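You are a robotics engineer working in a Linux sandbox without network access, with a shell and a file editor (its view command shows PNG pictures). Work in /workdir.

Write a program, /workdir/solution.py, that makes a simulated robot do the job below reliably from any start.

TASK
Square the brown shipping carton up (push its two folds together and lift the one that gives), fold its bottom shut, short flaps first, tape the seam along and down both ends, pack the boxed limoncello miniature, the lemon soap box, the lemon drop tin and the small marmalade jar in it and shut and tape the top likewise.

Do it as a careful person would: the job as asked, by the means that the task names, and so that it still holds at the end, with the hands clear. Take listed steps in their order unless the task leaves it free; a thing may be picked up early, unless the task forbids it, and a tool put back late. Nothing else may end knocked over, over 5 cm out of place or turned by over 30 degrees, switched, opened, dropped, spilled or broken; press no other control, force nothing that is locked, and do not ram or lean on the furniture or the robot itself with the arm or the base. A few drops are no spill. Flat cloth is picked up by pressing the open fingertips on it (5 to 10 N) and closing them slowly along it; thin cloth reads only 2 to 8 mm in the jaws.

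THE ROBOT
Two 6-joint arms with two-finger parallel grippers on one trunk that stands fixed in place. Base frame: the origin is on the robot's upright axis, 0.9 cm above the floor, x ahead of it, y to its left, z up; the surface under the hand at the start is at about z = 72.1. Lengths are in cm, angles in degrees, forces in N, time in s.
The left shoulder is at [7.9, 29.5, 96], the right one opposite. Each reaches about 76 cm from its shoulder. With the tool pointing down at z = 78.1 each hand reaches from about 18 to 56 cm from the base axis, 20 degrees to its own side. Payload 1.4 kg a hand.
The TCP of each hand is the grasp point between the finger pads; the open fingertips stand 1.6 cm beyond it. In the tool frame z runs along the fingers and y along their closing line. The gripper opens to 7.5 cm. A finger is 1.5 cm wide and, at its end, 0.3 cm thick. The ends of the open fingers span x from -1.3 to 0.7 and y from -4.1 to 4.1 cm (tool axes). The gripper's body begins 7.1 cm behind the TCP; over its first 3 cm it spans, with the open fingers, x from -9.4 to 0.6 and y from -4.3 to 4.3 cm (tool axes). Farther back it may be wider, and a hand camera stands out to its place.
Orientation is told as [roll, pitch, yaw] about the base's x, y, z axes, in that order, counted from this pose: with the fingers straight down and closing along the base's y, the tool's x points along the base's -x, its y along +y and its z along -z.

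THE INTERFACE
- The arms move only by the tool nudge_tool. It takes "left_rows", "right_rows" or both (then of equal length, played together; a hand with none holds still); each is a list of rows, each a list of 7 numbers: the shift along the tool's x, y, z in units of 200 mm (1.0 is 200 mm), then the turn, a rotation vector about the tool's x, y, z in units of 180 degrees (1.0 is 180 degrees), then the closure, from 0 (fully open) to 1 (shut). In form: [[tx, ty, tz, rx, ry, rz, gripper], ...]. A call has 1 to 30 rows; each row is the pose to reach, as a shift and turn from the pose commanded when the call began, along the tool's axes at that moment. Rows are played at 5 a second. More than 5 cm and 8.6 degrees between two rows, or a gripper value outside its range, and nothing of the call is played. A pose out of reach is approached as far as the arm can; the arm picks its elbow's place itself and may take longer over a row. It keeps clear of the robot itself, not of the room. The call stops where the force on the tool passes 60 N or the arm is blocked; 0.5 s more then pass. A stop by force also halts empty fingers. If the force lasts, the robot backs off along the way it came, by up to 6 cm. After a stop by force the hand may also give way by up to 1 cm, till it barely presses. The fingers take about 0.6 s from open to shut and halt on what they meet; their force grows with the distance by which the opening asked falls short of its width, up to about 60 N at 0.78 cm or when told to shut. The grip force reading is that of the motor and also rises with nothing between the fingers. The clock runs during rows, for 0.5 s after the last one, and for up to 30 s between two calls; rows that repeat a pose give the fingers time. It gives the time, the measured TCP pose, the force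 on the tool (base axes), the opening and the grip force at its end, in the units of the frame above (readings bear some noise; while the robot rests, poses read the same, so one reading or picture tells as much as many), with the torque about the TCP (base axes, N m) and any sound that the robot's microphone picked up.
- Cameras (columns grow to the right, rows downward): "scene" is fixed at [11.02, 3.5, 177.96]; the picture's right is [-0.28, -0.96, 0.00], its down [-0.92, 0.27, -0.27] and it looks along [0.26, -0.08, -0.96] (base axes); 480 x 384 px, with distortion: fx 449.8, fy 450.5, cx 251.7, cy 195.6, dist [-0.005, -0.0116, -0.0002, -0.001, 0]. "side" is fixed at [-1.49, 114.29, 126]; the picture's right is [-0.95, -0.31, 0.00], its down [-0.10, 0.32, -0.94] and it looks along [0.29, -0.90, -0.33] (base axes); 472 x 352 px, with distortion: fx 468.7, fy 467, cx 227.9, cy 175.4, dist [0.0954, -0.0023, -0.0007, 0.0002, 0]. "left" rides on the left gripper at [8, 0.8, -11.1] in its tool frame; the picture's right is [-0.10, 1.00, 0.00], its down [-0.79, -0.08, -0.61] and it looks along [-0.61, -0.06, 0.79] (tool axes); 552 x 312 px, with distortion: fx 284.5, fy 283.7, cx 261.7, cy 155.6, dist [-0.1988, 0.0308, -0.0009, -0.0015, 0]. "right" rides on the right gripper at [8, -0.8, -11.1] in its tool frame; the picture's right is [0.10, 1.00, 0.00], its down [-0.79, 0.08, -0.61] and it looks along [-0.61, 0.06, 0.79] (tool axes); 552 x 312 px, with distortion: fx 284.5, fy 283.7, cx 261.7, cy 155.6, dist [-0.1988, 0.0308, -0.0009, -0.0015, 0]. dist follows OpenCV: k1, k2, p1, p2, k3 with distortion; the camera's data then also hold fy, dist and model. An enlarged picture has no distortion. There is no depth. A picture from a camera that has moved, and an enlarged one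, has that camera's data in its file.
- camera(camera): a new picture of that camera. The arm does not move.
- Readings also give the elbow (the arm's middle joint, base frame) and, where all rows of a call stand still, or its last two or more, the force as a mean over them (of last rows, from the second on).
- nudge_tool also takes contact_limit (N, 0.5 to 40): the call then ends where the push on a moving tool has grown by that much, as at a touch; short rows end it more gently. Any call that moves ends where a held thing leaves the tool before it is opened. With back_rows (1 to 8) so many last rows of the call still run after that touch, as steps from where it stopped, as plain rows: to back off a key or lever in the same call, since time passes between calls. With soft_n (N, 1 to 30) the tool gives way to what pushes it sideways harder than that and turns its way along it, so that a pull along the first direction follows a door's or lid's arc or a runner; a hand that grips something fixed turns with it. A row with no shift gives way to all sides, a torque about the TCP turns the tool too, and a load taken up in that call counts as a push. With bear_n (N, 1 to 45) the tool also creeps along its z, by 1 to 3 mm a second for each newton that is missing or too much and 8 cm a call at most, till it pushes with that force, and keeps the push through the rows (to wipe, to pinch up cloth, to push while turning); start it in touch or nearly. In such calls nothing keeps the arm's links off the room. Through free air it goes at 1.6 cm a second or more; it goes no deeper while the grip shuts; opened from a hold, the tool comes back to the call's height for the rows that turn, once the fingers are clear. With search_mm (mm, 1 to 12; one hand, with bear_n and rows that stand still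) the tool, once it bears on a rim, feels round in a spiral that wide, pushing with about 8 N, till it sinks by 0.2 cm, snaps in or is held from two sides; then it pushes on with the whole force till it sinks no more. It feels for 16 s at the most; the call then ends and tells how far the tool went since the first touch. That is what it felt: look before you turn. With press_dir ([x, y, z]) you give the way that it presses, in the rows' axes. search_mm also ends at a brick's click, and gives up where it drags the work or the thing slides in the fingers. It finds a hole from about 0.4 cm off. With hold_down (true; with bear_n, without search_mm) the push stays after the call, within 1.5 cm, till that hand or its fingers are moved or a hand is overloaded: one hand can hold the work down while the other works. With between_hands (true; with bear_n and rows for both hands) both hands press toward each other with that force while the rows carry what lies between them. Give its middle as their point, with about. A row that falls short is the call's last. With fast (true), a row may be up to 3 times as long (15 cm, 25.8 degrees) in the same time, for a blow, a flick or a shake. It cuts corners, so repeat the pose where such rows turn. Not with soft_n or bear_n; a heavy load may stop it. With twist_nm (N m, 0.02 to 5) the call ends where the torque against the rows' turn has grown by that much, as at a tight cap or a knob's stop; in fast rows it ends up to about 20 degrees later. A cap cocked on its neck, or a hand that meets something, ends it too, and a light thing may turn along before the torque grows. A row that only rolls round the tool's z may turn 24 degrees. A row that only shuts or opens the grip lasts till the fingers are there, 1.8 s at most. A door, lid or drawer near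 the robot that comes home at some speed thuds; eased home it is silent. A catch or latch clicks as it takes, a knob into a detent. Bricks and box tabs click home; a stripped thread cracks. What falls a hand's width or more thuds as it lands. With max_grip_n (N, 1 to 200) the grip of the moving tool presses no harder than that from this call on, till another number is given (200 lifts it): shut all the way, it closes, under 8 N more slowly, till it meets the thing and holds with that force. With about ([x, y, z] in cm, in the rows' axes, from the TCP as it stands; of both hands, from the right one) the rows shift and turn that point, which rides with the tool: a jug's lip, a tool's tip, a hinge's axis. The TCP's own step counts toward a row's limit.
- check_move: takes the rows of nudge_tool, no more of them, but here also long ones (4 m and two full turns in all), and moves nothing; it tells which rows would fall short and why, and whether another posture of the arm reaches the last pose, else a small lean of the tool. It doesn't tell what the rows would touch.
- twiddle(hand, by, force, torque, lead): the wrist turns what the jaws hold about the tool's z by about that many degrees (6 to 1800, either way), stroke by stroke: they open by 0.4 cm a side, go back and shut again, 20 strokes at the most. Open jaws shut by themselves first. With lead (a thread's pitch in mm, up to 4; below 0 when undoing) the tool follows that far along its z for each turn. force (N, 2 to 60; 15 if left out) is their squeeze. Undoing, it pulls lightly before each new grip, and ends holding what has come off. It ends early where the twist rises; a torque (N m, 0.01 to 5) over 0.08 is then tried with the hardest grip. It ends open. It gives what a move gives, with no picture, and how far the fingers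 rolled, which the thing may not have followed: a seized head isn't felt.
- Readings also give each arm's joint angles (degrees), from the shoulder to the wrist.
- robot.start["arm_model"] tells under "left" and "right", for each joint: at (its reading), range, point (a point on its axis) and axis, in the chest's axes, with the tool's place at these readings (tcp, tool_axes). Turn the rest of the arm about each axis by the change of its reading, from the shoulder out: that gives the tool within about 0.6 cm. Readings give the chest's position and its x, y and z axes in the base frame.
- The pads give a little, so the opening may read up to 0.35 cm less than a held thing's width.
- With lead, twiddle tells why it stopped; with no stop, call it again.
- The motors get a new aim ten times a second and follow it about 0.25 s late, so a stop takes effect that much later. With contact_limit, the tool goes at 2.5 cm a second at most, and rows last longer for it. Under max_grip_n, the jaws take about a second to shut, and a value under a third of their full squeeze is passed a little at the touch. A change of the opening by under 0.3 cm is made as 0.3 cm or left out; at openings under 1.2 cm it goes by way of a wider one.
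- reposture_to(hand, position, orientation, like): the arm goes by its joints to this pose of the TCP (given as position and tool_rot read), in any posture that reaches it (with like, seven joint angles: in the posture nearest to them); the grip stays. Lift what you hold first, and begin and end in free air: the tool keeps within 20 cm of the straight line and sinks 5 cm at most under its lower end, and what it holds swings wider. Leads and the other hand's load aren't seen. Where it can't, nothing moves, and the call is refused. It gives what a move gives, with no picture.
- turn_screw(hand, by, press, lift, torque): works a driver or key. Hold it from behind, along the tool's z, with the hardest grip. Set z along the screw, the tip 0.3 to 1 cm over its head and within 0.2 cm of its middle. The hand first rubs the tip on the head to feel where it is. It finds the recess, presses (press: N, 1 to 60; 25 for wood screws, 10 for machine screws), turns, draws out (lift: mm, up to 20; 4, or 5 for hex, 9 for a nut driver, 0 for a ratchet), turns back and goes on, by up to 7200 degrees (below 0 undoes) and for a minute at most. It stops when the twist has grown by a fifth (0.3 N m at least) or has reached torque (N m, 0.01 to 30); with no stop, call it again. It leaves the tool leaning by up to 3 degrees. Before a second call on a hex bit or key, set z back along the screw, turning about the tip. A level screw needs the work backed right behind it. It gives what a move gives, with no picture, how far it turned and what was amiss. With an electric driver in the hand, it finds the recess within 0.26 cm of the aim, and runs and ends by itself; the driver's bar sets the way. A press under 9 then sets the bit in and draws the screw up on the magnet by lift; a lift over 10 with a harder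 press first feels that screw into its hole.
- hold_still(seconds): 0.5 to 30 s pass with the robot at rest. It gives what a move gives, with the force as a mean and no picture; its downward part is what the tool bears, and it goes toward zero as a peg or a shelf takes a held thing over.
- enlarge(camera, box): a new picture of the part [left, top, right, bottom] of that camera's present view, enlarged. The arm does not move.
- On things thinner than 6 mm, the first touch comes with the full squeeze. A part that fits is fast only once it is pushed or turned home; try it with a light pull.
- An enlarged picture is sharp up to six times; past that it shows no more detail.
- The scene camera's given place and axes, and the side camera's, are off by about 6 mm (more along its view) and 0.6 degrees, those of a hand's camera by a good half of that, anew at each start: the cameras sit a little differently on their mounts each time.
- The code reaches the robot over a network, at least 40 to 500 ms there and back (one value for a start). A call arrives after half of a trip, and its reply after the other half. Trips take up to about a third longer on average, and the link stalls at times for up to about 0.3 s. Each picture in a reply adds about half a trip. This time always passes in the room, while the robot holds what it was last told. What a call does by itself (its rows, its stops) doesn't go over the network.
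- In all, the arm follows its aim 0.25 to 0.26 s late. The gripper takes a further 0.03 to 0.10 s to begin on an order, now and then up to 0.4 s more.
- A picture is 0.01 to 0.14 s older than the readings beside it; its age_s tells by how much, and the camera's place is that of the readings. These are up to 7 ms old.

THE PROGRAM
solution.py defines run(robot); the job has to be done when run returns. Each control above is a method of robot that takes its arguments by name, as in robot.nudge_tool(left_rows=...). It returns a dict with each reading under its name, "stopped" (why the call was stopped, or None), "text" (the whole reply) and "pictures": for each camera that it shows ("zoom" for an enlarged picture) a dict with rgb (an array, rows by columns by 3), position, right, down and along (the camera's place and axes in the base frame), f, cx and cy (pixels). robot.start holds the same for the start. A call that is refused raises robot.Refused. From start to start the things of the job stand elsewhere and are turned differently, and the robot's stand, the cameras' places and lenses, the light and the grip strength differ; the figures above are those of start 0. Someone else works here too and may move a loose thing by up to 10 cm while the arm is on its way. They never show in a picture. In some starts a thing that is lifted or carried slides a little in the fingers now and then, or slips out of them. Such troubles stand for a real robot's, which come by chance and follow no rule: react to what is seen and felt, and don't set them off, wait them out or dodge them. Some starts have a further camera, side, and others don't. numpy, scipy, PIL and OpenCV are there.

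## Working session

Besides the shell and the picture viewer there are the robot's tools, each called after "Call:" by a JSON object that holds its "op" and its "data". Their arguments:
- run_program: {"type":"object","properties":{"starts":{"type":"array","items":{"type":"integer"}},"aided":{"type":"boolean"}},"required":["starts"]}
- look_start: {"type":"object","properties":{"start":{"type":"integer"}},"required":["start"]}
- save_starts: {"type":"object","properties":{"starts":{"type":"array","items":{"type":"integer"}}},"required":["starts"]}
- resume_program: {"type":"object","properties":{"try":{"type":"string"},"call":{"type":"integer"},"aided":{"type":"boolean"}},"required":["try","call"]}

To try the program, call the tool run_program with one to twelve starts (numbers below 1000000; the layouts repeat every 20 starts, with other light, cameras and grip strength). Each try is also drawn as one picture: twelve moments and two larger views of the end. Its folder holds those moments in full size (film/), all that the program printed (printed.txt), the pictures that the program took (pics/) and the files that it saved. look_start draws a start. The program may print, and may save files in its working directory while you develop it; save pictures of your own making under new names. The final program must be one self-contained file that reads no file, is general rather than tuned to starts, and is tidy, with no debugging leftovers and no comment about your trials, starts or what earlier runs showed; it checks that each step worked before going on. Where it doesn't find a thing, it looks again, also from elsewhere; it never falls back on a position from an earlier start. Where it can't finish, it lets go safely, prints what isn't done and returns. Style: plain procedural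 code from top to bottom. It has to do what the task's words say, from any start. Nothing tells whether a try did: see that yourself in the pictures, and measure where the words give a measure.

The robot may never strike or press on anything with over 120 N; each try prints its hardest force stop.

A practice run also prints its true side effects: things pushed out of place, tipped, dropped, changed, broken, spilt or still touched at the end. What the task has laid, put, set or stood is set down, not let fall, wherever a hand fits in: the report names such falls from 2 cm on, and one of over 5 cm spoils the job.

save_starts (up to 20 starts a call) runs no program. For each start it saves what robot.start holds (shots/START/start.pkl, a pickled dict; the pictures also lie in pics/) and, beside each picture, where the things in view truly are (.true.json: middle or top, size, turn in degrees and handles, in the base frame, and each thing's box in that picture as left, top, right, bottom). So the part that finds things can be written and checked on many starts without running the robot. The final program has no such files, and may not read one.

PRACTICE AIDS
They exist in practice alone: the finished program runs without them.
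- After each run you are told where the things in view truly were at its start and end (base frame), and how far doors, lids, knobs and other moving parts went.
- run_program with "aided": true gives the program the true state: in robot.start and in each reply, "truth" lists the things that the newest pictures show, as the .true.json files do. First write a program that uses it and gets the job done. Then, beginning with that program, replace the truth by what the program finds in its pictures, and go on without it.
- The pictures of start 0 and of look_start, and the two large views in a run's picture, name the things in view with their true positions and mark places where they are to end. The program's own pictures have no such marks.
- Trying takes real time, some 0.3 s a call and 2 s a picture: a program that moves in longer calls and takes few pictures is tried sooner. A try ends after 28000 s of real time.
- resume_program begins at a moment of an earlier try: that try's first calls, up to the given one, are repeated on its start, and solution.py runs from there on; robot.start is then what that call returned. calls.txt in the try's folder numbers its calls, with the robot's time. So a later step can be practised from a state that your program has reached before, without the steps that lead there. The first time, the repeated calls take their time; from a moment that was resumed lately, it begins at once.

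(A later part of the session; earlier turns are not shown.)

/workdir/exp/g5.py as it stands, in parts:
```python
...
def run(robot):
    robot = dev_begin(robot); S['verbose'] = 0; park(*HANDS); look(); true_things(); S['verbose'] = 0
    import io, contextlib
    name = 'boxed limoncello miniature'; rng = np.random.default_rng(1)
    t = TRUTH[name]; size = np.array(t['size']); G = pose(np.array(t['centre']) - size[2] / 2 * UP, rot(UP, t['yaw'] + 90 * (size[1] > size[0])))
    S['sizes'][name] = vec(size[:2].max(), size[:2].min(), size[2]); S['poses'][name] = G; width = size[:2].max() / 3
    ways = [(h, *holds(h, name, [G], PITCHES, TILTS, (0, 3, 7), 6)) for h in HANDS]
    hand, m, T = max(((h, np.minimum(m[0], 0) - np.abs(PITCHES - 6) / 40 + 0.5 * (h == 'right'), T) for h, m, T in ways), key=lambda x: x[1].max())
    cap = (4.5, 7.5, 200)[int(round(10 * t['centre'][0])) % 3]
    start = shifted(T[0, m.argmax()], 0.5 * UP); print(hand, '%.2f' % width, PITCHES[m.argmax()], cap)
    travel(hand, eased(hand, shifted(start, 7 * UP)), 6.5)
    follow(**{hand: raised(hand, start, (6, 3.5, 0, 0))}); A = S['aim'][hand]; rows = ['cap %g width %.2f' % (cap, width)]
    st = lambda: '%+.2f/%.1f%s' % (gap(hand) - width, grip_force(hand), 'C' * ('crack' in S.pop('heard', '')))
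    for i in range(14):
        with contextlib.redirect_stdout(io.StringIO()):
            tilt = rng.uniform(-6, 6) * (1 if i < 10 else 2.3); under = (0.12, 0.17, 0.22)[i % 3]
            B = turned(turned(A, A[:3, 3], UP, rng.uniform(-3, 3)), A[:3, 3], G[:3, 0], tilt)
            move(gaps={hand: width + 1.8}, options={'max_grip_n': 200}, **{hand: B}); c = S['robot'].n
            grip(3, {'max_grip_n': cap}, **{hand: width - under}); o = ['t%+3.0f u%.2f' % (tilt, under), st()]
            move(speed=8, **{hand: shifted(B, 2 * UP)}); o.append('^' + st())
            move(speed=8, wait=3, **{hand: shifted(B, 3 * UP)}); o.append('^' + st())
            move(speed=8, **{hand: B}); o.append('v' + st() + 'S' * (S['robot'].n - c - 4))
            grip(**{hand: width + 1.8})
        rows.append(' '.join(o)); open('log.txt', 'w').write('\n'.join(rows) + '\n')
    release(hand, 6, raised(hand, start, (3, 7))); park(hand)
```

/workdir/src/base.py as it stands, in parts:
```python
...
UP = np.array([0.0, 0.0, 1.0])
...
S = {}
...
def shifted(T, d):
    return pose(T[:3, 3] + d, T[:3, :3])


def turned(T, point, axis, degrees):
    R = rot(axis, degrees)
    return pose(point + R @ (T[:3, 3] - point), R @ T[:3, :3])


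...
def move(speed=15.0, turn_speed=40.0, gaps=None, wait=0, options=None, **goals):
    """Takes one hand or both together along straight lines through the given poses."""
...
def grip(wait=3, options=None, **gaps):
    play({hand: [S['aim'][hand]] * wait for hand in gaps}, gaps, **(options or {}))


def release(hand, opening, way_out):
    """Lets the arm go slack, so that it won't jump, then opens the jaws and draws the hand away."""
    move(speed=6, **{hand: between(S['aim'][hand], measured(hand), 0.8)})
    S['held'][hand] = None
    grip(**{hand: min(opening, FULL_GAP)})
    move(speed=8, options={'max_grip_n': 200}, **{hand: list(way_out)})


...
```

Call:
{"op": "run_program", "data": {"starts": [148,152,153,157,112,121,138,113], "aided": true}}

```text
start 148: the program ran to its end; ended at 191 s after 104 calls; force stops 0; side effects: none; picture: runs/118_start148/film.png
truly, at the start (base frame, cm): boxed limoncello miniature middle [41.7, 19.4, 75.3], turned 72.0 degrees; brown shipping carton inside top [29.7, -14.3, 80.4], turned -13.0 degrees; lemon soap box middle [49.7, 16.3, 74.9], turned 72.0 degrees; lemon drop tin middle [30.0, 19.0, 74.7], turned 69.0 degrees; small marmalade jar middle [33.4, 27.6, 75.6], turned 69.0 degrees; brown shipping carton back bottom flap middle [43.3, -22.0, 73.7], turned to 0.0 degrees (shut 90.0, open 0.0); brown shipping carton front bottom flap middle [28.7, -18.6, 72.7], turned to 0.0 degrees (shut 90.0, open 0.0); brown shipping carton back wall middle [45.4, -13.3, 73.7], turned to 178.0 degrees (shut 90.0, open 0.0); brown shipping carton left bottom flap middle [25.4, -17.4, 73.4], turned to 0.0 degrees (shut 90.0, open 0.0); brown shipping carton left wall middle [27.3, -9.1, 73.4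], turned to 2.0 degrees (shut 90.0, open 0.0); order board middle [39.8, 20.2, 73.0], turned 69.0 degrees; brown shipping carton back top flap middle [47.4, -4.7, 73.7], turned to 0.0 degrees (shut 90.0, open 0.0); brown shipping carton front top flap middle [32.8, -1.3, 72.7], turned to 0.0 degrees (shut 90.0, open 0.0); brown shipping carton left top flap middle [29.3, -0.9, 73.4], turned to 0.0 degrees (shut 90.0, open 0.0); brown shipping carton right top flap middle [50.7, -5.9, 73.0], turned to -0.0 degrees (shut 90.0, open 0.0); blue tape gun middle [36.6, -50.2, 75.5], turned -15.0 degrees
truly, at the end (base frame, cm): boxed limoncello miniature middle [41.7, 19.7, 75.3], turned 70.0 degrees; brown shipping carton inside top [29.7, -14.3, 80.4], turned -13.0 degrees; lemon soap box middle [49.7, 16.3, 74.9], turned 72.0 degrees; lemon drop tin middle [30.0, 19.0, 74.7], turned 69.0 degrees; small marmalade jar middle [33.4, 27.6, 75.6], turned 69.0 degrees; blue tape gun middle [36.6, -50.2, 75.5], turned -15.0 degrees
truly, parts that move: brown shipping carton back bottom flap turns from 90 (shut) to 0 (open) degrees: 0 at the start, 0 to 0 on the way, 0 at the end; brown shipping carton front bottom flap turns from 90 (shut) to 0 (open) degrees: 0 at the start, 0 to 0 on the way, 0 at the end; brown shipping carton back wall turns from 90 (shut) to 0 (open) degrees: 178 at the start, 178 to 178 on the way, 178 at the end; brown shipping carton left bottom flap turns from 90 (shut) to 0 (open) degrees: 0 at the start, 0 to 0 on the way, 0 at the end; brown shipping carton left wall turns from 90 (shut) to 0 (open) degrees: 2 at the start, 2 to 2 on the way, 2 at the end; brown shipping carton back top flap turns from 90 (shut) to 0 (open) degrees: 0 at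 the start, 0 to 0 on the way, 0 at the end; brown shipping carton front top flap turns from 90 (shut) to 0 (open) degrees: 0 at the start, 0 to 0 on the way, 0 at the end; brown shipping carton left top flap turns from 90 (shut) to 0 (open) degrees: 0 at the start, 0 to 0 on the way, 0 at the end
left 4.00 6 4.5

start 152: the program ran to its end; ended at 142 s after 99 calls; force stops 0; side effects: none; picture: runs/118_start152/film.png
truly, at the start (base frame, cm): brown shipping carton middle [25.0, -27.7, 72.8], turned -126.0 degrees; boxed limoncello miniature middle [42.7, -0.6, 75.3], turned -60.0 degrees; brown shipping carton inside top [21.4, -25.1, 80.5], turned -126.0 degrees; lemon soap box middle [35.2, -4.4, 74.9], turned -60.0 degrees; lemon drop tin middle [49.9, 7.9, 74.9], turned -63.0 degrees; small marmalade jar middle [53.9, 0.1, 75.5], turned -63.0 degrees; terracotta tile middle [41.7, 44.4, 73.1], turned -103.0 degrees; folded blue t-shirt middle [60.4, 39.1, 77.8], turned -103.0 degrees; folded blue t-shirt middle [60.4, 38.6, 75.7], turned -102.0 degrees; brown shipping carton left top flap middle [34.0, -29.8, 73.5], turned to 0.0 degrees (shut 90.0, open 0.0); brown shipping carton front top flap middle [32.2, -32.8, 72.8], turned to 0.0 degrees (shut 90.0, open 0.0); brown shipping carton left wall middle [27.1, -24.8, 73.5], turned to 2.0 degrees (shut 90.0, open 0.0); folded blue t-shirt middle [60.4, 39.2, 73.7], turned -105.0 degrees; brown shipping carton back top flap middle [23.5, -45.0, 73.8], turned to 0.0 degrees (shut 90.0, open 0.0); brown shipping carton back wall middle [16.3, -39.9, 73.8], turned to 178.0 degrees (shut 90.0, open 0.0); brown shipping carton left bottom flap middle [20.2, -19.9, 73.5], turned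 to 0.0 degrees (shut 90.0, open 0.0)
truly, at the end (base frame, cm): brown shipping carton middle [25.0, -27.7, 72.8], turned -126.0 degrees; boxed limoncello miniature middle [43.1, -1.3, 75.3], turned -58.0 degrees; brown shipping carton inside top [21.4, -25.1, 80.5], turned -126.0 degrees; lemon soap box middle [35.2, -4.4, 74.9], turned -60.0 degrees; lemon drop tin middle [49.9, 7.9, 74.9], turned -63.0 degrees; small marmalade jar middle [53.9, 0.1, 75.5], turned -63.0 degrees
truly, parts that move: brown shipping carton left top flap turns from 90 (shut) to 0 (open) degrees: 0 at the start, 0 to 0 on the way, 0 at the end; brown shipping carton front top flap turns from 90 (shut) to 0 (open) degrees: 0 at the start, 0 to 0 on the way, 0 at the end; brown shipping carton left wall turns from 90 (shut) to 0 (open) degrees: 2 at the start, 2 to 2 on the way, 2 at the end; brown shipping carton back top flap turns from 90 (shut) to 0 (open) degrees: 0 at the start, 0 to 0 on the way, 0 at the end; brown shipping carton back wall turns from 90 (shut) to 0 (open) degrees: 178 at the start, 178 to 178 on the way, 178 at the end; brown shipping carton left bottom flap turns from 90 (shut) to 0 (open) degrees: 0 at the start, 0 to 0 on the way, 0 at the end; brown shipping carton front bottom flap turns from 90 (shut) to 0 (open) degrees: 0 at the start, 0 to 0 on the way, 0 at the end; brown shipping carton back bottom flap turns from 90 (shut) to 0 (open) degrees: 0 at the start, 0 to 0 on the way, 0 at the end
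right 3.83 6 7.5

start 153: the program crashed; ended at 44 s after 27 calls; force stops 0; side effects: none; picture: runs/118_start153/film.png
truly, at the start (base frame, cm): brown shipping carton middle [38.7, -27.6, 72.3], turned -112.0 degrees; boxed limoncello miniature middle [48.2, 4.4, 74.9], turned 155.0 degrees; brown shipping carton inside top [34.5, -26.0, 80.0], turned -112.0 degrees; lemon soap box middle [52.0, 11.6, 74.5], turned 155.0 degrees; lemon drop tin middle [47.8, -6.7, 74.4], turned 152.0 degrees; small marmalade jar middle [39.1, -2.1, 74.9], turned 152.0 degrees; brown shipping carton back wall middle [33.1, -41.5, 73.2], turned to 178.0 degrees (shut 90.0, open 0.0); brown shipping carton back top flap middle [41.4, -44.8, 73.2], turned to 0.0 degrees (shut 90.0, open 0.0); terracotta tile middle [37.2, 49.5, 72.6], turned -91.0 degrees; brown shipping carton back bottom flap middle [24.9, -38.2, 73.2], turned to 0.0 degrees (shut 90.0, open 0.0); brown shipping carton front top flap middle [46.9, -30.9, 72.3], turned to 0.0 degrees (shut 90.0, open 0.0); brown shipping carton left wall middle [40.0, -24.3, 73.0], turned to 2.0 degrees (shut 90.0, open 0.0); folded blue t-shirt middle [56.7, 48.3, 77.3], turned -90.0 degrees; brown shipping carton left top flap middle [47.8, -27.5, 73.0], turned to 0.0 degrees (shut 90.0, open 0.0); folded blue t-shirt middle [56.7, 47.8, 75.2], turned -89.0 degrees; brown shipping carton front bottom flap middle [30.4, -24.3, 72.3], turned to 0.0 degrees (shut 90.0, open 0.0)
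truly, at the end (base frame, cm): brown shipping carton middle [38.7, -27.6, 72.3], turned -112.0 degrees; boxed limoncello miniature middle [48.1, 4.6, 74.9], turned 155.0 degrees; brown shipping carton inside top [34.5, -26.0, 80.0], turned -112.0 degrees; lemon soap box middle [52.0, 11.6, 74.5], turned 155.0 degrees; lemon drop tin middle [47.8, -6.7, 74.4], turned 152.0 degrees; small marmalade jar middle [39.1, -2.1, 74.9], turned 152.0 degrees; order board middle [47.3, 2.7, 72.5], turned 152.0 degrees; brown shipping carton left wall middle [40.0, -24.3, 73.0], turned to 2.0 degrees (shut 90.0, open 0.0); brown shipping carton left bottom flap middle [32.1, -21.2, 73.0], turned to 0.0 degrees (shut 90.0, open 0.0); brown shipping carton left top flap middle [47.8, -27.5, 73.0], turned to 0.0 degrees (shut 90.0, open 0.0); lemon print tea towel middle [80.8, 5.5, 73.9], its own corners [[90.0, 7.4, 72.2], [77.1, 16.7, 72.2], [74.8, -8.5, 72.2], [94.7, 4.2, 72.2]], 31% lying open; brown shipping carton front bottom flap middle [30.4, -24.3, 72.3], turned to 0.0 degrees (shut 90.0, open 0.0); brown shipping carton front top flap middle [46.9, -30.9, 72.3], turned to 0.0 degrees (shut 90.0, open 0.0); folded blue t-shirt middle [56.7, 47.8, 75.2], turned -89.0 degrees; folded blue t-shirt middle [56.7, 48.3, 77.3], turned -90.0 degrees; folded blue t-shirt middle [56.6, 48.4, 73.2], turned -92.0 degrees
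truly, parts that move: brown shipping carton back wall turns from 90 (shut) to 0 (open) degrees: 178 at the start, 178 to 178 on the way, 178 at the end; brown shipping carton back top flap turns from 90 (shut) to 0 (open) degrees: 0 at the start, 0 to 0 on the way, 0 at the end; brown shipping carton back bottom flap turns from 90 (shut) to 0 (open) degrees: 0 at the start, 0 to 0 on the way, 0 at the end; brown shipping carton front top flap turns from 90 (shut) to 0 (open) degrees: 0 at the start, 0 to 0 on the way, 0 at the end; brown shipping carton left wall turns from 90 (shut) to 0 (open) degrees: 2 at the start, 2 to 2 on the way, 2 at the end; brown shipping carton left top flap turns from 90 (shut) to 0 (open) degrees: 0 at the start, 0 to 0 on the way, 0 at the end; brown shipping carton front bottom flap turns from 90 (shut) to 0 (open) degrees: 0 at the start, 0 to 0 on the way, 0 at the end; brown shipping carton left bottom flap turns from 90 (shut) to 0 (open) degrees: 0 at the start, 0 to 0 on the way, 0 at the end
right 3.93 6 200
Traceback (most recent call last):
  File "solution.py", line 2742, in run
    move(gaps={hand: width + 1.8}, options={'max_grip_n': 200}, **{hand: B}); c = S['robot'].n
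    ~~~~^^^^^^^^^^^^^^^^^^^^^^^^^^^^^^^^^^^^^^^^^^^^^^^^^^^^^^^^^^^^^^^^^^^^
  File "solution.py", line 391, in move
    play(paths, gaps, **(options or {}))
    ~~~~^^^^^^^^^^^^^^^^^^^^^^^^^^^^^^^^
  File "solution.py", line 361, in play
    reply = note(S['robot'].nudge_tool(**rows, **options))
                 ~~~~~~~~~~~~~~~~~~~~~^^^^^^^^^^^^^^^^^^^
  File "solution.py", line 2506, in call
    reply = getattr(self.r, name)(**k)
Refused: row 1 steps farther than a row can; nothing moved

start 157: the program ran to its end; ended at 148 s after 99 calls; force stops 0; side effects: order mini broken; picture: runs/118_start157/film.png
truly, at the start (base frame, cm): boxed limoncello miniature middle [29.3, 21.7, 74.9], turned -64.0 degrees; brown shipping carton inside top [33.3, -11.3, 79.9], turned 14.0 degrees; lemon soap box middle [22.0, 18.5, 74.4], turned -64.0 degrees; lemon drop tin middle [36.4, 29.9, 74.4], turned -67.0 degrees; small marmalade jar middle [40.2, 21.2, 74.9], turned -67.0 degrees; brown shipping carton left wall middle [28.8, -7.8, 72.9], turned to 2.0 degrees (shut 90.0, open 0.0); brown shipping carton left top flap middle [26.7, 0.4, 72.9], turned to 0.0 degrees (shut 90.0, open 0.0); brown shipping carton left bottom flap middle [30.9, -16.1, 72.9], turned to 0.0 degrees (shut 90.0, open 0.0); brown shipping carton front top flap middle [30.0, 1.6, 72.3], turned to 0.0 degrees (shut 90.0, open 0.0); brown shipping carton front bottom flap middle [34.4, -15.6, 72.3], turned to 0.0 degrees (shut 90.0, open 0.0); brown shipping carton back wall middle [46.8, -3.3, 73.2], turned to 178.0 degrees (shut 90.0, open 0.0); brown shipping carton back top flap middle [44.6, 5.3, 73.2], turned to 0.0 degrees (shut 90.0, open 0.0); brown shipping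 carton back bottom flap middle [49.0, -11.9, 73.2], turned to 0.0 degrees (shut 90.0, open 0.0); brown shipping carton right top flap middle [48.1, 5.8, 72.5], turned to -0.0 degrees (shut 90.0, open 0.0); order board middle [31.0, 22.4, 72.5], turned -67.0 degrees; carton leaflet middle [75.0, -14.5, 85.3], turned -80.0 degrees
truly, at the end (base frame, cm): boxed limoncello miniature middle [27.9, 20.2, 74.6], turned -66.0 degrees; brown shipping carton inside top [33.3, -11.3, 79.9], turned 14.0 degrees; lemon soap box middle [22.0, 18.5, 74.4], turned -64.0 degrees; lemon drop tin middle [36.4, 29.9, 74.4], turned -67.0 degrees; small marmalade jar middle [40.2, 21.2, 74.9], turned -67.0 degrees
truly, parts that move: brown shipping carton left wall turns from 90 (shut) to 0 (open) degrees: 2 at the start, 2 to 2 on the way, 2 at the end; brown shipping carton left top flap turns from 90 (shut) to 0 (open) degrees: 0 at the start, 0 to 0 on the way, 0 at the end; brown shipping carton left bottom flap turns from 90 (shut) to 0 (open) degrees: 0 at the start, 0 to 0 on the way, 0 at the end; brown shipping carton front top flap turns from 90 (shut) to 0 (open) degrees: 0 at the start, 0 to 0 on the way, 0 at the end; brown shipping carton front bottom flap turns from 90 (shut) to 0 (open) degrees: 0 at the start, 0 to 0 on the way, 0 at the end; brown shipping carton back wall turns from 90 (shut) to 0 (open) degrees: 178 at the start, 178 to 178 on the way, 178 at the end; brown shipping carton back top flap turns from 90 (shut) to 0 (open) degrees: 0 at the start, 0 to 0 on the way, 0 at the end; brown shipping carton back bottom flap turns from 90 (shut) to 0 (open) degrees: 0 at the start, 0 to 0 on the way, 0 at the end
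left 4.03 6 200

start 112: the program ran to its end; ended at 155 s after 100 calls; force stops 0; side effects: none; picture: runs/118_start112/film.png
truly, at the start (base frame, cm): brown shipping carton middle [25.0, -27.7, 72.8], turned -126.0 degrees; boxed limoncello miniature middle [42.7, -0.6, 75.3], turned -60.0 degrees; brown shipping carton inside top [21.4, -25.1, 80.5], turned -126.0 degrees; lemon soap box middle [35.2, -4.4, 74.9], turned -60.0 degrees; lemon drop tin middle [49.9, 7.9, 74.9], turned -63.0 degrees; small marmalade jar middle [53.9, 0.1, 75.5], turned -63.0 degrees; terracotta tile middle [41.7, 44.4, 73.1], turned -103.0 degrees; brown shipping carton left top flap middle [34.0, -29.8, 73.5], turned to 0.0 degrees (shut 90.0, open 0.0); brown shipping carton front top flap middle [32.2, -32.8, 72.8], turned to 0.0 degrees (shut 90.0, open 0.0); folded blue t-shirt middle [60.4, 39.1, 77.8], turned -103.0 degrees; brown shipping carton left wall middle [27.1, -24.8, 73.5], turned to 2.0 degrees (shut 90.0, open 0.0); folded blue t-shirt middle [60.4, 38.6, 75.7], turned -102.0 degrees; folded blue t-shirt middle [60.4, 39.2, 73.7], turned -105.0 degrees; brown shipping carton back top flap middle [23.5, -45.0, 73.8], turned to 0.0 degrees (shut 90.0, open 0.0); brown shipping carton left bottom flap middle [20.2, -19.9, 73.5], turned to 0.0 degrees (shut 90.0, open 0.0); brown shipping carton back wall middle [16.3, -39.9, 73.8], turned to 178.0 degrees (shut 90.0, open 0.0)
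truly, at the end (base frame, cm): brown shipping carton middle [25.0, -27.7, 72.8], turned -126.0 degrees; boxed limoncello miniature middle [42.5, -0.8, 75.3], turned -58.0 degrees; brown shipping carton inside top [21.4, -25.1, 80.5], turned -126.0 degrees; lemon soap box middle [35.2, -4.4, 74.9], turned -60.0 degrees; lemon drop tin middle [49.9, 8.0, 74.9], turned -63.0 degrees; small marmalade jar middle [53.9, 0.1, 75.5], turned -63.0 degrees
truly, parts that move: brown shipping carton left top flap turns from 90 (shut) to 0 (open) degrees: 0 at the start, 0 to 0 on the way, 0 at the end; brown shipping carton front top flap turns from 90 (shut) to 0 (open) degrees: 0 at the start, 0 to 0 on the way, 0 at the end; brown shipping carton left wall turns from 90 (shut) to 0 (open) degrees: 2 at the start, 2 to 2 on the way, 2 at the end; brown shipping carton back top flap turns from 90 (shut) to 0 (open) degrees: 0 at the start, 0 to 0 on the way, 0 at the end; brown shipping carton left bottom flap turns from 90 (shut) to 0 (open) degrees: 0 at the start, 0 to 0 on the way, 0 at the end; brown shipping carton back wall turns from 90 (shut) to 0 (open) degrees: 178 at the start, 178 to 178 on the way, 178 at the end; brown shipping carton front bottom flap turns from 90 (shut) to 0 (open) degrees: 0 at the start, 0 to 0 on the way, 0 at the end; brown shipping carton back bottom flap turns from 90 (shut) to 0 (open) degrees: 0 at the start, 0 to 0 on the way, 0 at the end
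right 3.83 6 7.5

start 121: the program ran to its end; ended at 139 s after 101 calls; force stops 0; side effects: none; picture: runs/118_start121/film.png
truly, at the start (base frame, cm): brown shipping carton middle [41.6, -38.1, 73.7], turned -108.0 degrees; boxed limoncello miniature middle [50.9, -1.6, 76.3], turned 24.0 degrees; brown shipping carton inside top [37.3, -36.7, 81.4], turned -108.0 degrees; lemon soap box middle [54.2, -10.1, 75.9], turned 24.0 degrees; lemon drop tin middle [42.3, 7.2, 75.9], turned 21.0 degrees; small marmalade jar middle [51.4, 10.7, 76.3], turned 21.0 degrees; brown shipping carton left bottom flap middle [34.6, -32.1, 74.3], turned to 0.0 degrees (shut 90.0, open 0.0); brown shipping carton front bottom flap middle [33.1, -35.3, 73.7], turned to 0.0 degrees (shut 90.0, open 0.0); brown shipping carton left wall middle [42.7, -34.7, 74.3], turned to 2.0 degrees (shut 90.0, open 0.0); brown shipping carton back bottom flap middle [28.5, -49.5, 74.6], turned to 0.0 degrees (shut 90.0, open 0.0); terracotta tile middle [55.4, 40.3, 73.9], turned -101.0 degrees; brown shipping carton back wall middle [36.9, -52.3, 74.6], turned to 178.0 degrees (shut 90.0, open 0.0); brown shipping carton right bottom flap middle [27.8, -53.0, 73.9], turned to -0.0 degrees (shut 90.0, open 0.0); brown shipping carton left top flap middle [50.8, -37.4, 74.3], turned to 0.0 degrees (shut 90.0, open 0.0); brown shipping carton front top flap middle [50.0, -40.8, 73.7], turned to 0.0 degrees (shut 90.0, open 0.0); brown shipping carton right wall middle [35.8, -55.7, 73.9], turned to 2.0 degrees (shut 90.0, open 0.0)
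truly, at the end (base frame, cm): brown shipping carton middle [41.6, -38.1, 73.7], turned -108.0 degrees; boxed limoncello miniature middle [49.8, -2.3, 76.3], turned 20.0 degrees; brown shipping carton inside top [37.3, -36.7, 81.4], turned -108.0 degrees; lemon soap box middle [54.2, -10.1, 75.9], turned 24.0 degrees; lemon drop tin middle [42.3, 7.2, 75.9], turned 21.0 degrees; small marmalade jar middle [51.4, 10.7, 76.3], turned 21.0 degrees
truly, parts that move: brown shipping carton left bottom flap turns from 90 (shut) to 0 (open) degrees: 0 at the start, 0 to 0 on the way, 0 at the end; brown shipping carton front bottom flap turns from 90 (shut) to 0 (open) degrees: 0 at the start, 0 to 0 on the way, 0 at the end; brown shipping carton left wall turns from 90 (shut) to 0 (open) degrees: 2 at the start, 2 to 2 on the way, 2 at the end; brown shipping carton back bottom flap turns from 90 (shut) to 0 (open) degrees: 0 at the start, 0 to 0 on the way, 0 at the end; brown shipping carton back wall turns from 90 (shut) to 0 (open) degrees: 178 at the start, 178 to 178 on the way, 178 at the end; brown shipping carton right bottom flap turns from 90 (shut) to 0 (open) degrees: -0 at the start, -0 to -0 on the way, -0 at the end; brown shipping carton left top flap turns from 90 (shut) to 0 (open) degrees: 0 at the start, 0 to 0 on the way, 0 at the end; brown shipping carton front top flap turns from 90 (shut) to 0 (open) degrees: 0 at the start, 0 to 0 on the way, 0 at the end
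right 4.07 -12 200

start 138: the program crashed; ended at 128 s after 83 calls; force stops 0; side effects: order mini is still touched; picture: runs/118_start138/film.png
truly, at the start (base frame, cm): brown shipping carton middle [29.6, -19.8, 72.7], turned -86.0 degrees; boxed limoncello miniature middle [35.6, 14.2, 75.1], turned -130.0 degrees; brown shipping carton inside top [25.1, -20.2, 80.3], turned -86.0 degrees; lemon soap box middle [29.4, 20.0, 74.7], turned -130.0 degrees; lemon drop tin middle [46.3, 10.1, 74.8], turned -133.0 degrees; small marmalade jar middle [40.4, 3.8, 75.4], turned -133.0 degrees; brown shipping carton back top flap middle [39.5, -34.2, 73.6], turned to 0.0 degrees (shut 90.0, open 0.0); order board middle [37.1, 12.8, 72.9], turned -133.0 degrees; brown shipping carton back wall middle [30.6, -34.8, 73.6], turned to 178.0 degrees (shut 90.0, open 0.0); brown shipping carton front top flap middle [38.4, -19.2, 72.7], turned to 0.0 degrees (shut 90.0, open 0.0); brown shipping carton left top flap middle [37.8, -15.7, 73.3], turned to 0.0 degrees (shut 90.0, open 0.0); brown shipping carton left wall middle [29.3, -16.3, 73.3], turned to 2.0 degrees (shut 90.0, open 0.0); brown shipping carton back bottom flap middle [21.8, -35.4, 73.6], turned to 0.0 degrees (shut 90.0, open 0.0); brown shipping carton front bottom flap middle [20.7, -20.5, 72.7], turned to 0.0 degrees (shut 90.0, open 0.0); brown shipping carton left bottom flap middle [20.9, -16.9, 73.3], turned to 0.0 degrees (shut 90.0, open 0.0); carton leaflet middle [66.7, -24.6, 85.8], turned -91.0 degrees
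truly, at the end (base frame, cm): brown shipping carton middle [29.6, -19.8, 72.7], turned -86.0 degrees; boxed limoncello miniature middle [35.1, 13.2, 75.1], turned -130.0 degrees; brown shipping carton inside top [25.1, -20.2, 80.3], turned -86.0 degrees; lemon soap box middle [29.4, 20.0, 74.7], turned -130.0 degrees; lemon drop tin middle [46.3, 10.1, 74.8], turned -133.0 degrees; small marmalade jar middle [40.4, 3.8, 75.4], turned -133.0 degrees; order board middle [37.1, 12.8, 72.9], turned -133.0 degrees; brown shipping carton left top flap middle [37.8, -15.7, 73.3], turned to 0.0 degrees (shut 90.0, open 0.0); brown shipping carton left wall middle [29.3, -16.3, 73.3], turned to 2.0 degrees (shut 90.0, open 0.0); brown shipping carton front top flap middle [38.4, -19.2, 72.7], turned to 0.0 degrees (shut 90.0, open 0.0); brown shipping carton left bottom flap middle [20.9, -16.9, 73.3], turned to 0.0 degrees (shut 90.0, open 0.0); brown shipping carton front bottom flap middle [20.7, -20.5, 72.7], turned to 0.0 degrees (shut 90.0, open 0.0); lemon print tea towel middle [73.7, 11.4, 74.3], its own corners [[82.9, 13.1, 72.6], [70.2, 22.6, 72.6], [67.5, -2.5, 72.6], [87.5, 9.8, 72.6]], 31% lying open; terracotta tile middle [30.8, 56.0, 72.9], turned 89.0 degrees; folded blue t-shirt middle [50.2, 54.0, 75.6], turned -90.0 degrees; folded blue t-shirt middle [50.2, 54.5, 77.6], turned -91.0 degrees
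truly, parts that move: brown shipping carton back top flap turns from 90 (shut) to 0 (open) degrees: 0 at the start, 0 to 0 on the way, 0 at the end; brown shipping carton back wall turns from 90 (shut) to 0 (open) degrees: 178 at the start, 178 to 178 on the way, 178 at the end; brown shipping carton front top flap turns from 90 (shut) to 0 (open) degrees: 0 at the start, 0 to 0 on the way, 0 at the end; brown shipping carton left top flap turns from 90 (shut) to 0 (open) degrees: 0 at the start, 0 to 0 on the way, 0 at the end; brown shipping carton left wall turns from 90 (shut) to 0 (open) degrees: 2 at the start, 2 to 2 on the way, 2 at the end; brown shipping carton back bottom flap turns from 90 (shut) to 0 (open) degrees: 0 at the start, 0 to 0 on the way, 0 at the end; brown shipping carton front bottom flap turns from 90 (shut) to 0 (open) degrees: 0 at the start, 0 to 0 on the way, 0 at the end; brown shipping carton left bottom flap turns from 90 (shut) to 0 (open) degrees: 0 at the start, 0 to 0 on the way, 0 at the end
right 3.57 -12 200
Traceback (most recent call last):
  File "solution.py", line 2744, in run
    move(speed=8, **{hand: shifted(B, 2 * UP)}); o.append('^' + st())
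    ~~~~^^^^^^^^^^^^^^^^^^^^^^^^^^^^^^^^^^^^^^^
  File "solution.py", line 391, in move
    play(paths, gaps, **(options or {}))
    ~~~~^^^^^^^^^^^^^^^^^^^^^^^^^^^^^^^^
  File "solution.py", line 350, in play
    paths = {hand: within_reach(hand, path)[np.minimum(np.arange(count), len(path) - 1)] for hand, path in paths.items()}
                   ~~~~~~~~~~~~^^^^^^^^^^^^
  File "solution.py", line 272, in within_reach
    raise Failed('the %s hand cannot reach where it should go' % hand)
<run_path>.Failed: the right hand cannot reach where it should go

start 113: the program crashed; ended at 45 s after 27 calls; force stops 0; side effects: none; picture: runs/118_start113/film.png
truly, at the start (base frame, cm): brown shipping carton middle [38.7, -27.6, 72.3], turned -112.0 degrees; boxed limoncello miniature middle [48.2, 4.4, 74.9], turned 155.0 degrees; brown shipping carton inside top [34.5, -26.0, 80.0], turned -112.0 degrees; lemon soap box middle [52.0, 11.6, 74.5], turned 155.0 degrees; lemon drop tin middle [47.8, -6.7, 74.4], turned 152.0 degrees; small marmalade jar middle [39.1, -2.1, 74.9], turned 152.0 degrees; terracotta tile middle [37.2, 49.5, 72.6], turned -91.0 degrees; folded blue t-shirt middle [56.7, 48.3, 77.3], turned -90.0 degrees; brown shipping carton front bottom flap middle [30.4, -24.3, 72.3], turned to 0.0 degrees (shut 90.0, open 0.0); folded blue t-shirt middle [56.7, 47.8, 75.2], turned -89.0 degrees; brown shipping carton back bottom flap middle [24.9, -38.2, 73.2], turned to 0.0 degrees (shut 90.0, open 0.0); brown shipping carton back wall middle [33.1, -41.5, 73.2], turned to 178.0 degrees (shut 90.0, open 0.0); brown shipping carton left bottom flap middle [32.1, -21.2, 73.0], turned to 0.0 degrees (shut 90.0, open 0.0);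 brown shipping carton left wall middle [40.0, -24.3, 73.0], turned to 2.0 degrees (shut 90.0, open 0.0); folded blue t-shirt middle [56.6, 48.4, 73.2], turned -92.0 degrees; brown shipping carton front top flap middle [46.9, -30.9, 72.3], turned to 0.0 degrees (shut 90.0, open 0.0)
truly, at the end (base frame, cm): brown shipping carton middle [38.7, -27.6, 72.3], turned -112.0 degrees; boxed limoncello miniature middle [48.1, 4.9, 74.9], turned 154.0 degrees; brown shipping carton inside top [34.5, -26.0, 80.0], turned -112.0 degrees; lemon soap box middle [52.0, 11.6, 74.5], turned 155.0 degrees; lemon drop tin middle [47.8, -6.7, 74.4], turned 152.0 degrees; small marmalade jar middle [39.1, -2.1, 74.9], turned 152.0 degrees; order board middle [47.3, 2.7, 72.5], turned 152.0 degrees; brown shipping carton left wall middle [40.0, -24.3, 73.0], turned to 2.0 degrees (shut 90.0, open 0.0); brown shipping carton left bottom flap middle [32.1, -21.2, 73.0], turned to 0.0 degrees (shut 90.0, open 0.0); brown shipping carton left top flap middle [47.8, -27.5, 73.0], turned to 0.0 degrees (shut 90.0, open 0.0); lemon print tea towel middle [80.8, 5.5, 73.9], its own corners [[90.0, 7.4, 72.2], [77.1, 16.7, 72.2], [74.8, -8.5, 72.2], [94.7, 4.2, 72.2]], 31% lying open; brown shipping carton front bottom flap middle [30.4, -24.3, 72.3], turned to 0.0 degrees (shut 90.0, open 0.0); brown shipping carton front top flap middle [46.9, -30.9, 72.3], turned to 0.0 degrees (shut 90.0, open 0.0); folded blue t-shirt middle [56.7, 47.8, 75.2], turned -89.0 degrees; folded blue t-shirt middle [56.7, 48.3, 77.3], turned -90.0 degrees; folded blue t-shirt middle [56.6, 48.4, 73.2], turned -92.0 degrees
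truly, parts that move: brown shipping carton front bottom flap turns from 90 (shut) to 0 (open) degrees: 0 at the start, 0 to 0 on the way, 0 at the end; brown shipping carton back bottom flap turns from 90 (shut) to 0 (open) degrees: 0 at the start, 0 to 0 on the way, 0 at the end; brown shipping carton back wall turns from 90 (shut) to 0 (open) degrees: 178 at the start, 178 to 178 on the way, 178 at the end; brown shipping carton left bottom flap turns from 90 (shut) to 0 (open) degrees: 0 at the start, 0 to 0 on the way, 0 at the end; brown shipping carton left wall turns from 90 (shut) to 0 (open) degrees: 2 at the start, 2 to 2 on the way, 2 at the end; brown shipping carton front top flap turns from 90 (shut) to 0 (open) degrees: 0 at the start, 0 to 0 on the way, 0 at the end; brown shipping carton back top flap turns from 90 (shut) to 0 (open) degrees: 0 at the start, 0 to 0 on the way, 0 at the end; brown shipping carton left top flap turns from 90 (shut) to 0 (open) degrees: 0 at the start, 0 to 0 on the way, 0 at the end
right 3.93 6 200
Traceback (most recent call last):
  File "solution.py", line 2742, in run
    move(gaps={hand: width + 1.8}, options={'max_grip_n': 200}, **{hand: B}); c = S['robot'].n
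    ~~~~^^^^^^^^^^^^^^^^^^^^^^^^^^^^^^^^^^^^^^^^^^^^^^^^^^^^^^^^^^^^^^^^^^^^
  File "solution.py", line 391, in move
    play(paths, gaps, **(options or {}))
    ~~~~^^^^^^^^^^^^^^^^^^^^^^^^^^^^^^^^
  File "solution.py", line 361, in play
    reply = note(S['robot'].nudge_tool(**rows, **options))
                 ~~~~~~~~~~~~~~~~~~~~~^^^^^^^^^^^^^^^^^^^
  File "solution.py", line 2506, in call
    reply = getattr(self.r, name)(**k)
Refused: row 1 steps farther than a row can; nothing moved
```

```bash
cd /workdir; for s in 148 152 112 153 113 157 121 138; do echo "== $s"; cat runs/118_start$s/log.txt; done; sed -n '/^def within_reach/,/^def /p' src/base.py
```

```text
== 148
cap 4.5 width 4.00
t +0 u0.12 -0.30/45.8 ^-0.30/45.8 ^-0.30/45.5 v-0.30/45.6S
t -4 u0.17 -0.04/3.3 ^-0.13/4.7 ^-0.13/4.7 v-0.13/4.8S
t -2 u0.22 -0.06/4.2 ^-0.06/4.1 ^-0.06/3.9 v-0.06/3.9
t +4 u0.12 -0.15/12.1 ^-0.15/11.6 ^-0.15/11.4 v-0.15/12.1
t +1 u0.17 -0.08/3.3 ^-0.33/46.8 ^-0.33/46.2 v-0.33/46.9S
t +3 u0.22 -0.11/7.1 ^-0.11/7.1 ^-0.11/7.5 v-0.11/7.0
t -2 u0.12 -0.26/46.5 ^-0.28/46.5 ^-0.28/46.3 v-0.28/46.6S
t -2 u0.17 -0.17/11.8 ^-0.17/11.8 ^-0.17/11.6 v-0.17/11.4
t -4 u0.22 -0.11/6.9 ^-0.11/7.1 ^-0.11/7.4 v-0.11/7.0
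t -4 u0.12 -0.06/2.9 ^-0.08/1.3 ^-0.11/0.1 v-0.07/3.1S
t +7 u0.17 +0.00/5.4 ^-0.28/49.0 ^-0.28/48.9 v-0.28/49.1S
t -0 u0.22 -0.36/47.9 ^-0.36/48.3 ^-0.36/48.1 v-0.36/48.3S
t+13 u0.12 +0.24/6.0 ^+0.09/5.7 ^+0.09/5.7 v+0.11/6.5
t +1 u0.17 -0.19/9.7 ^-0.19/10.3 ^-0.19/10.5 v-0.21/9.9
== 152
cap 7.5 width 3.83
t +0 u0.12 +0.10/9.1 ^+0.10/9.7 ^+0.10/8.8 v+0.10/8.3
t -4 u0.17 +0.06/5.6 ^-0.00/4.8 ^-0.00/5.1 v+0.03/5.6
t -2 u0.22 -0.00/6.6 ^-0.00/6.4 ^-0.00/6.6 v-0.00/7.0
t +4 u0.12 +0.06/6.0 ^+0.06/5.9 ^+0.06/5.9 v+0.06/6.8
t +1 u0.17 +0.03/8.6 ^-0.00/7.7 ^-0.00/7.5 v-0.00/8.1
t +3 u0.22 +0.03/7.4 ^+0.03/7.0 ^+0.03/6.7 v+0.03/6.6
t -2 u0.12 +0.03/6.1 ^+0.03/4.9 ^+0.03/4.4 v-0.00/4.7
t -2 u0.17 -0.00/6.6 ^-0.00/6.7 ^-0.00/6.8 v-0.00/6.7
t -4 u0.22 +0.03/8.3 ^+0.03/7.4 ^+0.03/7.7 v+0.06/8.4
t -4 u0.12 +0.06/4.7 ^+0.03/5.3 ^+0.03/5.3 v+0.03/4.9
t +7 u0.17 +0.16/7.0 ^-0.00/5.7 ^-0.00/6.0 v+0.03/7.3S
t -0 u0.22 +0.10/8.4 ^+0.10/9.1 ^+0.10/8.7 v+0.10/8.4
t+13 u0.12 +0.49/9.6 ^+0.16/7.1 ^+0.16/6.1 v+0.16/5.5S
t +1 u0.17 +0.06/5.4 ^-0.07/6.3 ^-0.07/5.8 v-0.03/6.9
== 112
cap 7.5 width 3.83
t +0 u0.12 +0.01/7.0 ^-0.06/2.5 ^-0.06/2.5 v-0.06/3.2
t -4 u0.17 +0.01/6.9 ^+0.01/7.0 ^+0.01/6.8 v+0.01/6.8
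t -2 u0.22 +0.01/5.1 ^+0.01/4.8 ^+0.01/5.5 v+0.01/5.9
t +4 u0.12 -0.01/6.4 ^-0.01/6.4 ^-0.01/6.4 v-0.01/6.3
t +1 u0.17 -0.06/10.2 ^-0.08/10.0 ^-0.08/9.8 v-0.06/9.6
t +3 u0.22 +0.03/4.7 ^-0.10/10.9 ^-0.10/11.2 v-0.10/11.2
t -2 u0.12 -0.33/38.8 ^-0.33/39.0 ^-0.33/38.8 v-0.33/39.3S
t -2 u0.17 -0.15/0.1 ^-0.15/0.0 ^-0.15/0.1 v-0.13/0.8
t -4 u0.22 -0.24/0.4 ^-0.24/0.4 ^-0.24/0.0 v-0.24/0.4
t -4 u0.12 -0.03/0.1 ^-0.03/0.1 ^-0.03/0.0 v-0.03/0.2
t +7 u0.17 -0.20/9.6 ^-0.20/9.0 ^-0.20/9.0 v-0.20/8.9S
t -0 u0.22 -0.43/41.1 ^-0.43/41.5 ^-0.43/41.5 v-0.43/41.7
t+13 u0.12 +0.15/11.1 ^-0.31/41.4 ^-0.31/41.1 v-0.31/41.2S
t +1 u0.17 -0.13/0.0 ^-0.13/0.1 ^-0.13/0.1 v-0.10/0.2
== 153
cap 200 width 3.93
t +0 u0.12 -0.01/6.2 ^-0.01/5.6 ^-0.01/5.8 v-0.01/5.6
t -4 u0.17 +0.10/15.5 ^+0.10/15.3 ^+0.10/15.8 v+0.10/14.7
t -2 u0.22 +0.02/15.0 ^+0.02/15.0 ^+0.02/15.1 v+0.02/13.9
== 113
cap 200 width 3.93
t +0 u0.12 -0.04/4.8 ^-0.07/3.2 ^-0.07/3.3 v-0.07/3.7
t -4 u0.17 -0.01/8.0 ^-0.01/7.6 ^-0.01/7.4 v-0.04/7.0
t -2 u0.22 -0.01/11.2 ^-0.07/7.8 ^-0.07/8.3 v-0.07/8.8
== 157
cap 200 width 4.03
t +0 u0.12 -0.03/5.5 ^-0.03/5.4 ^-0.03/6.5 v-0.03/6.4
t -4 u0.17 -0.07/8.3 ^-0.07/8.7 ^-0.07/8.3 v-0.07/8.1
t -2 u0.22 -0.08/10.1 ^-0.08/10.2 ^-0.08/9.9 v-0.08/9.6
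t +4 u0.12 -0.03/11.4 ^-0.03/11.1 ^-0.03/11.2 v-0.03/11.1
t +1 u0.17 -0.07/12.5 ^-0.07/12.6 ^-0.07/12.4 v-0.07/12.4
t +3 u0.22 -0.04/15.6 ^-0.04/15.6 ^-0.04/15.1 v-0.04/15.3
t -2 u0.12 -0.00/7.6 ^-0.01/6.8 ^-0.01/6.7 v-0.01/7.2
t -2 u0.17 -0.08/7.0 ^-0.08/7.8 ^-0.08/7.4 v-0.08/7.8
t -4 u0.22 -0.10/13.3 ^-0.10/13.5 ^-0.10/13.4 v-0.09/13.6
t -4 u0.12 -0.14/0.0C ^-0.14/0.0 ^-0.14/0.0 v-0.14/0.1S
t +7 u0.17 -0.13/0.1 ^-0.14/0.1 ^-0.14/0.0 v-0.14/0.4
t -0 u0.22 -0.23/0.0 ^-0.23/0.0 ^-0.23/0.1 v-0.23/0.4
t+13 u0.12 +0.01/8.1 ^-0.14/0.0 ^-0.14/0.0 v-0.07/3.4S
t +1 u0.17 -0.18/0.0 ^-0.18/0.0 ^-0.18/0.1 v-0.17/0.4
== 121
cap 200 width 4.07
t +0 u0.12 -0.05/6.4 ^-0.07/4.7 ^-0.07/4.7 v-0.07/4.9
t -4 u0.17 -0.19/1.5 ^-0.19/0.2 ^-0.21/0.0 v-0.19/1.1S
t -2 u0.22 -0.27/9.9 ^-0.27/9.8 ^-0.27/9.8 v-0.27/10.2
t +4 u0.12 -0.15/0.6 ^-0.15/1.0 ^-0.17/0.1 v-0.11/2.0
t +1 u0.17 -0.25/6.0 ^-0.25/6.2 ^-0.25/6.5 v-0.25/6.4
t +3 u0.22 -0.19/2.9 ^-0.23/1.7 ^-0.21/1.9 v-0.19/2.7S
t -2 u0.12 -0.35/37.7 ^-0.35/37.2 ^-0.35/37.6 v-0.35/37.7
t -2 u0.17 -0.39/38.4 ^-0.39/38.5 ^-0.39/39.1 v-0.39/38.6
t -4 u0.22 -0.19/0.6 ^-0.19/0.1 ^-0.19/0.0 v-0.19/0.1
t -4 u0.12 -0.09/0.1 ^-0.09/0.0 ^-0.09/0.0 v-0.09/0.0
t +7 u0.17 -0.15/1.7 ^-0.19/0.6 ^-0.19/0.1 v-0.15/2.6
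t -0 u0.22 -0.17/3.7 ^-0.25/0.6 ^-0.25/0.1 v-0.21/2.0S
t+13 u0.12 -0.11/0.7 ^-0.11/0.4 ^-0.11/0.0 v-0.09/1.7
t +1 u0.17 -0.25/2.8 ^-0.25/1.9 ^-0.25/2.1 v-0.23/3.1S
== 138
cap 200 width 3.57
t +0 u0.12 -0.16/0.0 ^-0.16/0.1 ^-0.16/0.1 v-0.16/0.0S
t -4 u0.17 -0.16/0.0 ^-0.16/0.1 ^-0.16/0.0 v-0.16/0.0
t -2 u0.22 -0.25/0.3 ^-0.28/0.1 ^-0.28/0.1 v-0.25/0.3
t +4 u0.12 -0.13/1.5 ^-0.16/0.0 ^-0.16/0.0 v-0.16/0.4
t +1 u0.17 -0.16/0.0 ^-0.16/0.1 ^-0.16/0.1 v-0.16/0.1
t +3 u0.22 -0.13/6.3 ^-0.19/3.9 ^-0.19/4.0 v-0.19/2.8
t -2 u0.12 -0.10/0.0 ^-0.10/0.2 ^-0.10/0.0 v-0.10/0.0
t -2 u0.17 -0.22/0.3 ^-0.22/0.0 ^-0.22/0.0 v-0.22/0.0
t -4 u0.22 -0.25/11.0 ^-0.25/11.1 ^-0.25/11.5 v-0.25/11.5
t -4 u0.12 -0.16/0.0 ^-0.16/0.2 ^-0.16/0.1 v-0.16/0.1
t +7 u0.17 -0.07/4.6 ^-0.07/4.4 ^-0.07/4.0 v-0.07/3.5
t -0 u0.22 -0.19/0.1 ^-0.19/0.1 ^-0.19/0.1 v-0.19/0.1
def within_reach(hand, path):
    """The nearest poses that the arm can take."""
    T = np.array(path)
    for k in range(7):
        T[:, :3, 3] += np.outer(~off_plate(hand, T), (0.5 * (k > 2), 0, 0.5))
        T = within_range(hand, solve_arm(hand, T)[0])
    if np.abs(T - path).max() > 4 or not reachable(hand, T).all():
        print('   unreachable', *[(fm(T[:3, 3]), fm(solve_arm(hand, T)[0], 0), '%.0f' % solve_arm(hand, T)[1]) for T in path if not reachable(hand, T)][-1:])  #dev
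        raise Failed('the %s hand cannot reach where it should go' % hand)
    return T


def utmost(hand, T, *pushes):
```

```bash
cd /workdir; grep -l "farther than" runs/1*/log.txt | head; cat src/main.py; sed -n '/^def within_range/,/^def /p' src/base.py
```

```text
# ---------------------------------------------------------------- the job

def get_ready():
    """Finds all things, and calibrates arms and cameras on the flat carton."""
    see_flat_carton(on_bench((40, -20)), 40, 1)
    survey()
    place_flat_carton(4)
    calibrate()
    survey()
    S['gun home'] = S['poses']['gun']


def let_go(hands=HANDS):
    """Lays back what the hands hold and takes them clear of everything."""
    for hand in hands:
        T = measured(hand)
        away = eased(hand, shifted(T, (0, SIDE[hand], 3)) @ pose((0, 0, -4))) if clearance(hand, T)[1] < 4 else T
        if S['held'][hand] is None:
            release(hand, gap(hand) + 2, [away])
        else:
            move(speed=6, **{hand: [T, away]})
    park(*(hand for hand in HANDS if S['held'][hand] is None))
    if S['held']['right'] is not None and 'gun' not in S['things']:
        lay_gun()
    elif any(load is not None for load in S['held'].values()):
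        set_down(*S['taken'])
    park(*HANDS)


def take_stock():
    """Sees how the carton stands after a step was broken off, and where the gun lies if it has slipped."""
    K = S['carton']
    flaps = [(wall, end) for wall in WALLS for end in ENDS if ENDS[end] * K[2, 1] > 0.9 and S['folds'].get((wall, end), 0) < 75]
    see_carton(spread=2.5, angle_spread=3 if S['folds'] else 30, flaps=flaps)
    if 'gun' not in S['things']:
        G = pose(on_bench(at(S['lost at'] @ inv(GUN_GRIP), GUN_MIDDLE)))
        S['poses']['gun'], S['things']['gun'] = G, [(G, vec(25, 25, 10))]
        see_gun(30)


STEPS = (('find the things', get_ready), ('square the carton', square_up), ('fold the bottom shut', shut_bottom),
         ('tape the bottom', tape_end, 'bottom'), ('pack the goods', pack_goods), ('fold the top shut', shut_top),
         ('tape the top', tape_end, 'top'), ('put the tape gun back', put_gun_back))


def managed(step, *details):
    """Does a step and tells whether it worked."""
    try:
        step(*details)
    except (Failed, S['robot'].Refused) as trouble:
        print('Trouble:', trouble)
        print(whence(trouble)); look()  #dev
        return False
    return True


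def accomplished(step, *details):
    """Tries a step up to five times, letting go and looking at the carton after each failure."""
    for _ in range(5):
        if managed(step, *details):
            return True
        free = any(managed(let_go, hands) for hands in (HANDS, HANDS[::-1], HANDS))
        if not (free and (step is get_ready or managed(take_stock))):
            break
    return False


def run(robot):
    begin(robot)
    dev_begin(robot, STATE)  #dev
    for k, (_, *step) in enumerate(STEPS):
        if k < S.get('step', 0): continue  #dev
        if not accomplished(*step):
            print('Not done:', ', '.join(name for name, *_ in STEPS[k:]))
            return
        S['step'] = k + 1; checkpoint(str(k + 1))  #dev
    managed(let_go)
    print('The carton is packed, and taped at both ends.')
def within_range(hand, q):
    return tool_pose(hand, np.clip(q, *(JOINT_RANGE + (np.abs(S['offsets'][hand]) + 2)[:, None] * (1, -1)).T))


def off_plate(hand, T):
```

```bash
cd /workdir; python3 - <<'E'
s=open('exp/g5.py').read()
a=s.index("    for i in range(14):"); b=s.index("    release(hand, 6")
s=s[:a]+'''    for i in range(28):
        with contextlib.redirect_stdout(io.StringIO()):
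            tilt = rng.uniform(-5, 5); under, cap = ((0.45, 7.5), (9, 7.5), (9, 5.5), (0.3, 7.5))[i % 4]
            B = turned(turned(A, A[:3, 3], UP, rng.uniform(-3, 3)), A[:3, 3], G[:3, 0], tilt)
            move(turn_speed=20, gaps={hand: width + 1.5 + rng.uniform(0, 0.4)}, options={'max_grip_n': 200}, **{hand: B}); c = S['robot'].n
            grip(8, {'max_grip_n': cap}, **{hand: max(width - under, 0)}); o = ['t%+2.0f u%.2f c%.1f' % (tilt, under, cap), st()]
            move(speed=8, wait=2, **{hand: shifted(B, 2 * UP)}); o.append('^' + st())
            move(speed=8, **{hand: B}); o.append('v' + st() + 'S' * (S['robot'].n - c - 3))
            grip(**{hand: width + 1.8})
        rows.append(' '.join(o)); open('log.txt', 'w').write('\\n'.join(rows) + '\\n')
        if 'C' in rows[-1]: break
'''+s[b:]
open('exp/g6.py','w').write(s)
E
python3 tools/build.py exp/g6.py
```

```text
(no output)
```

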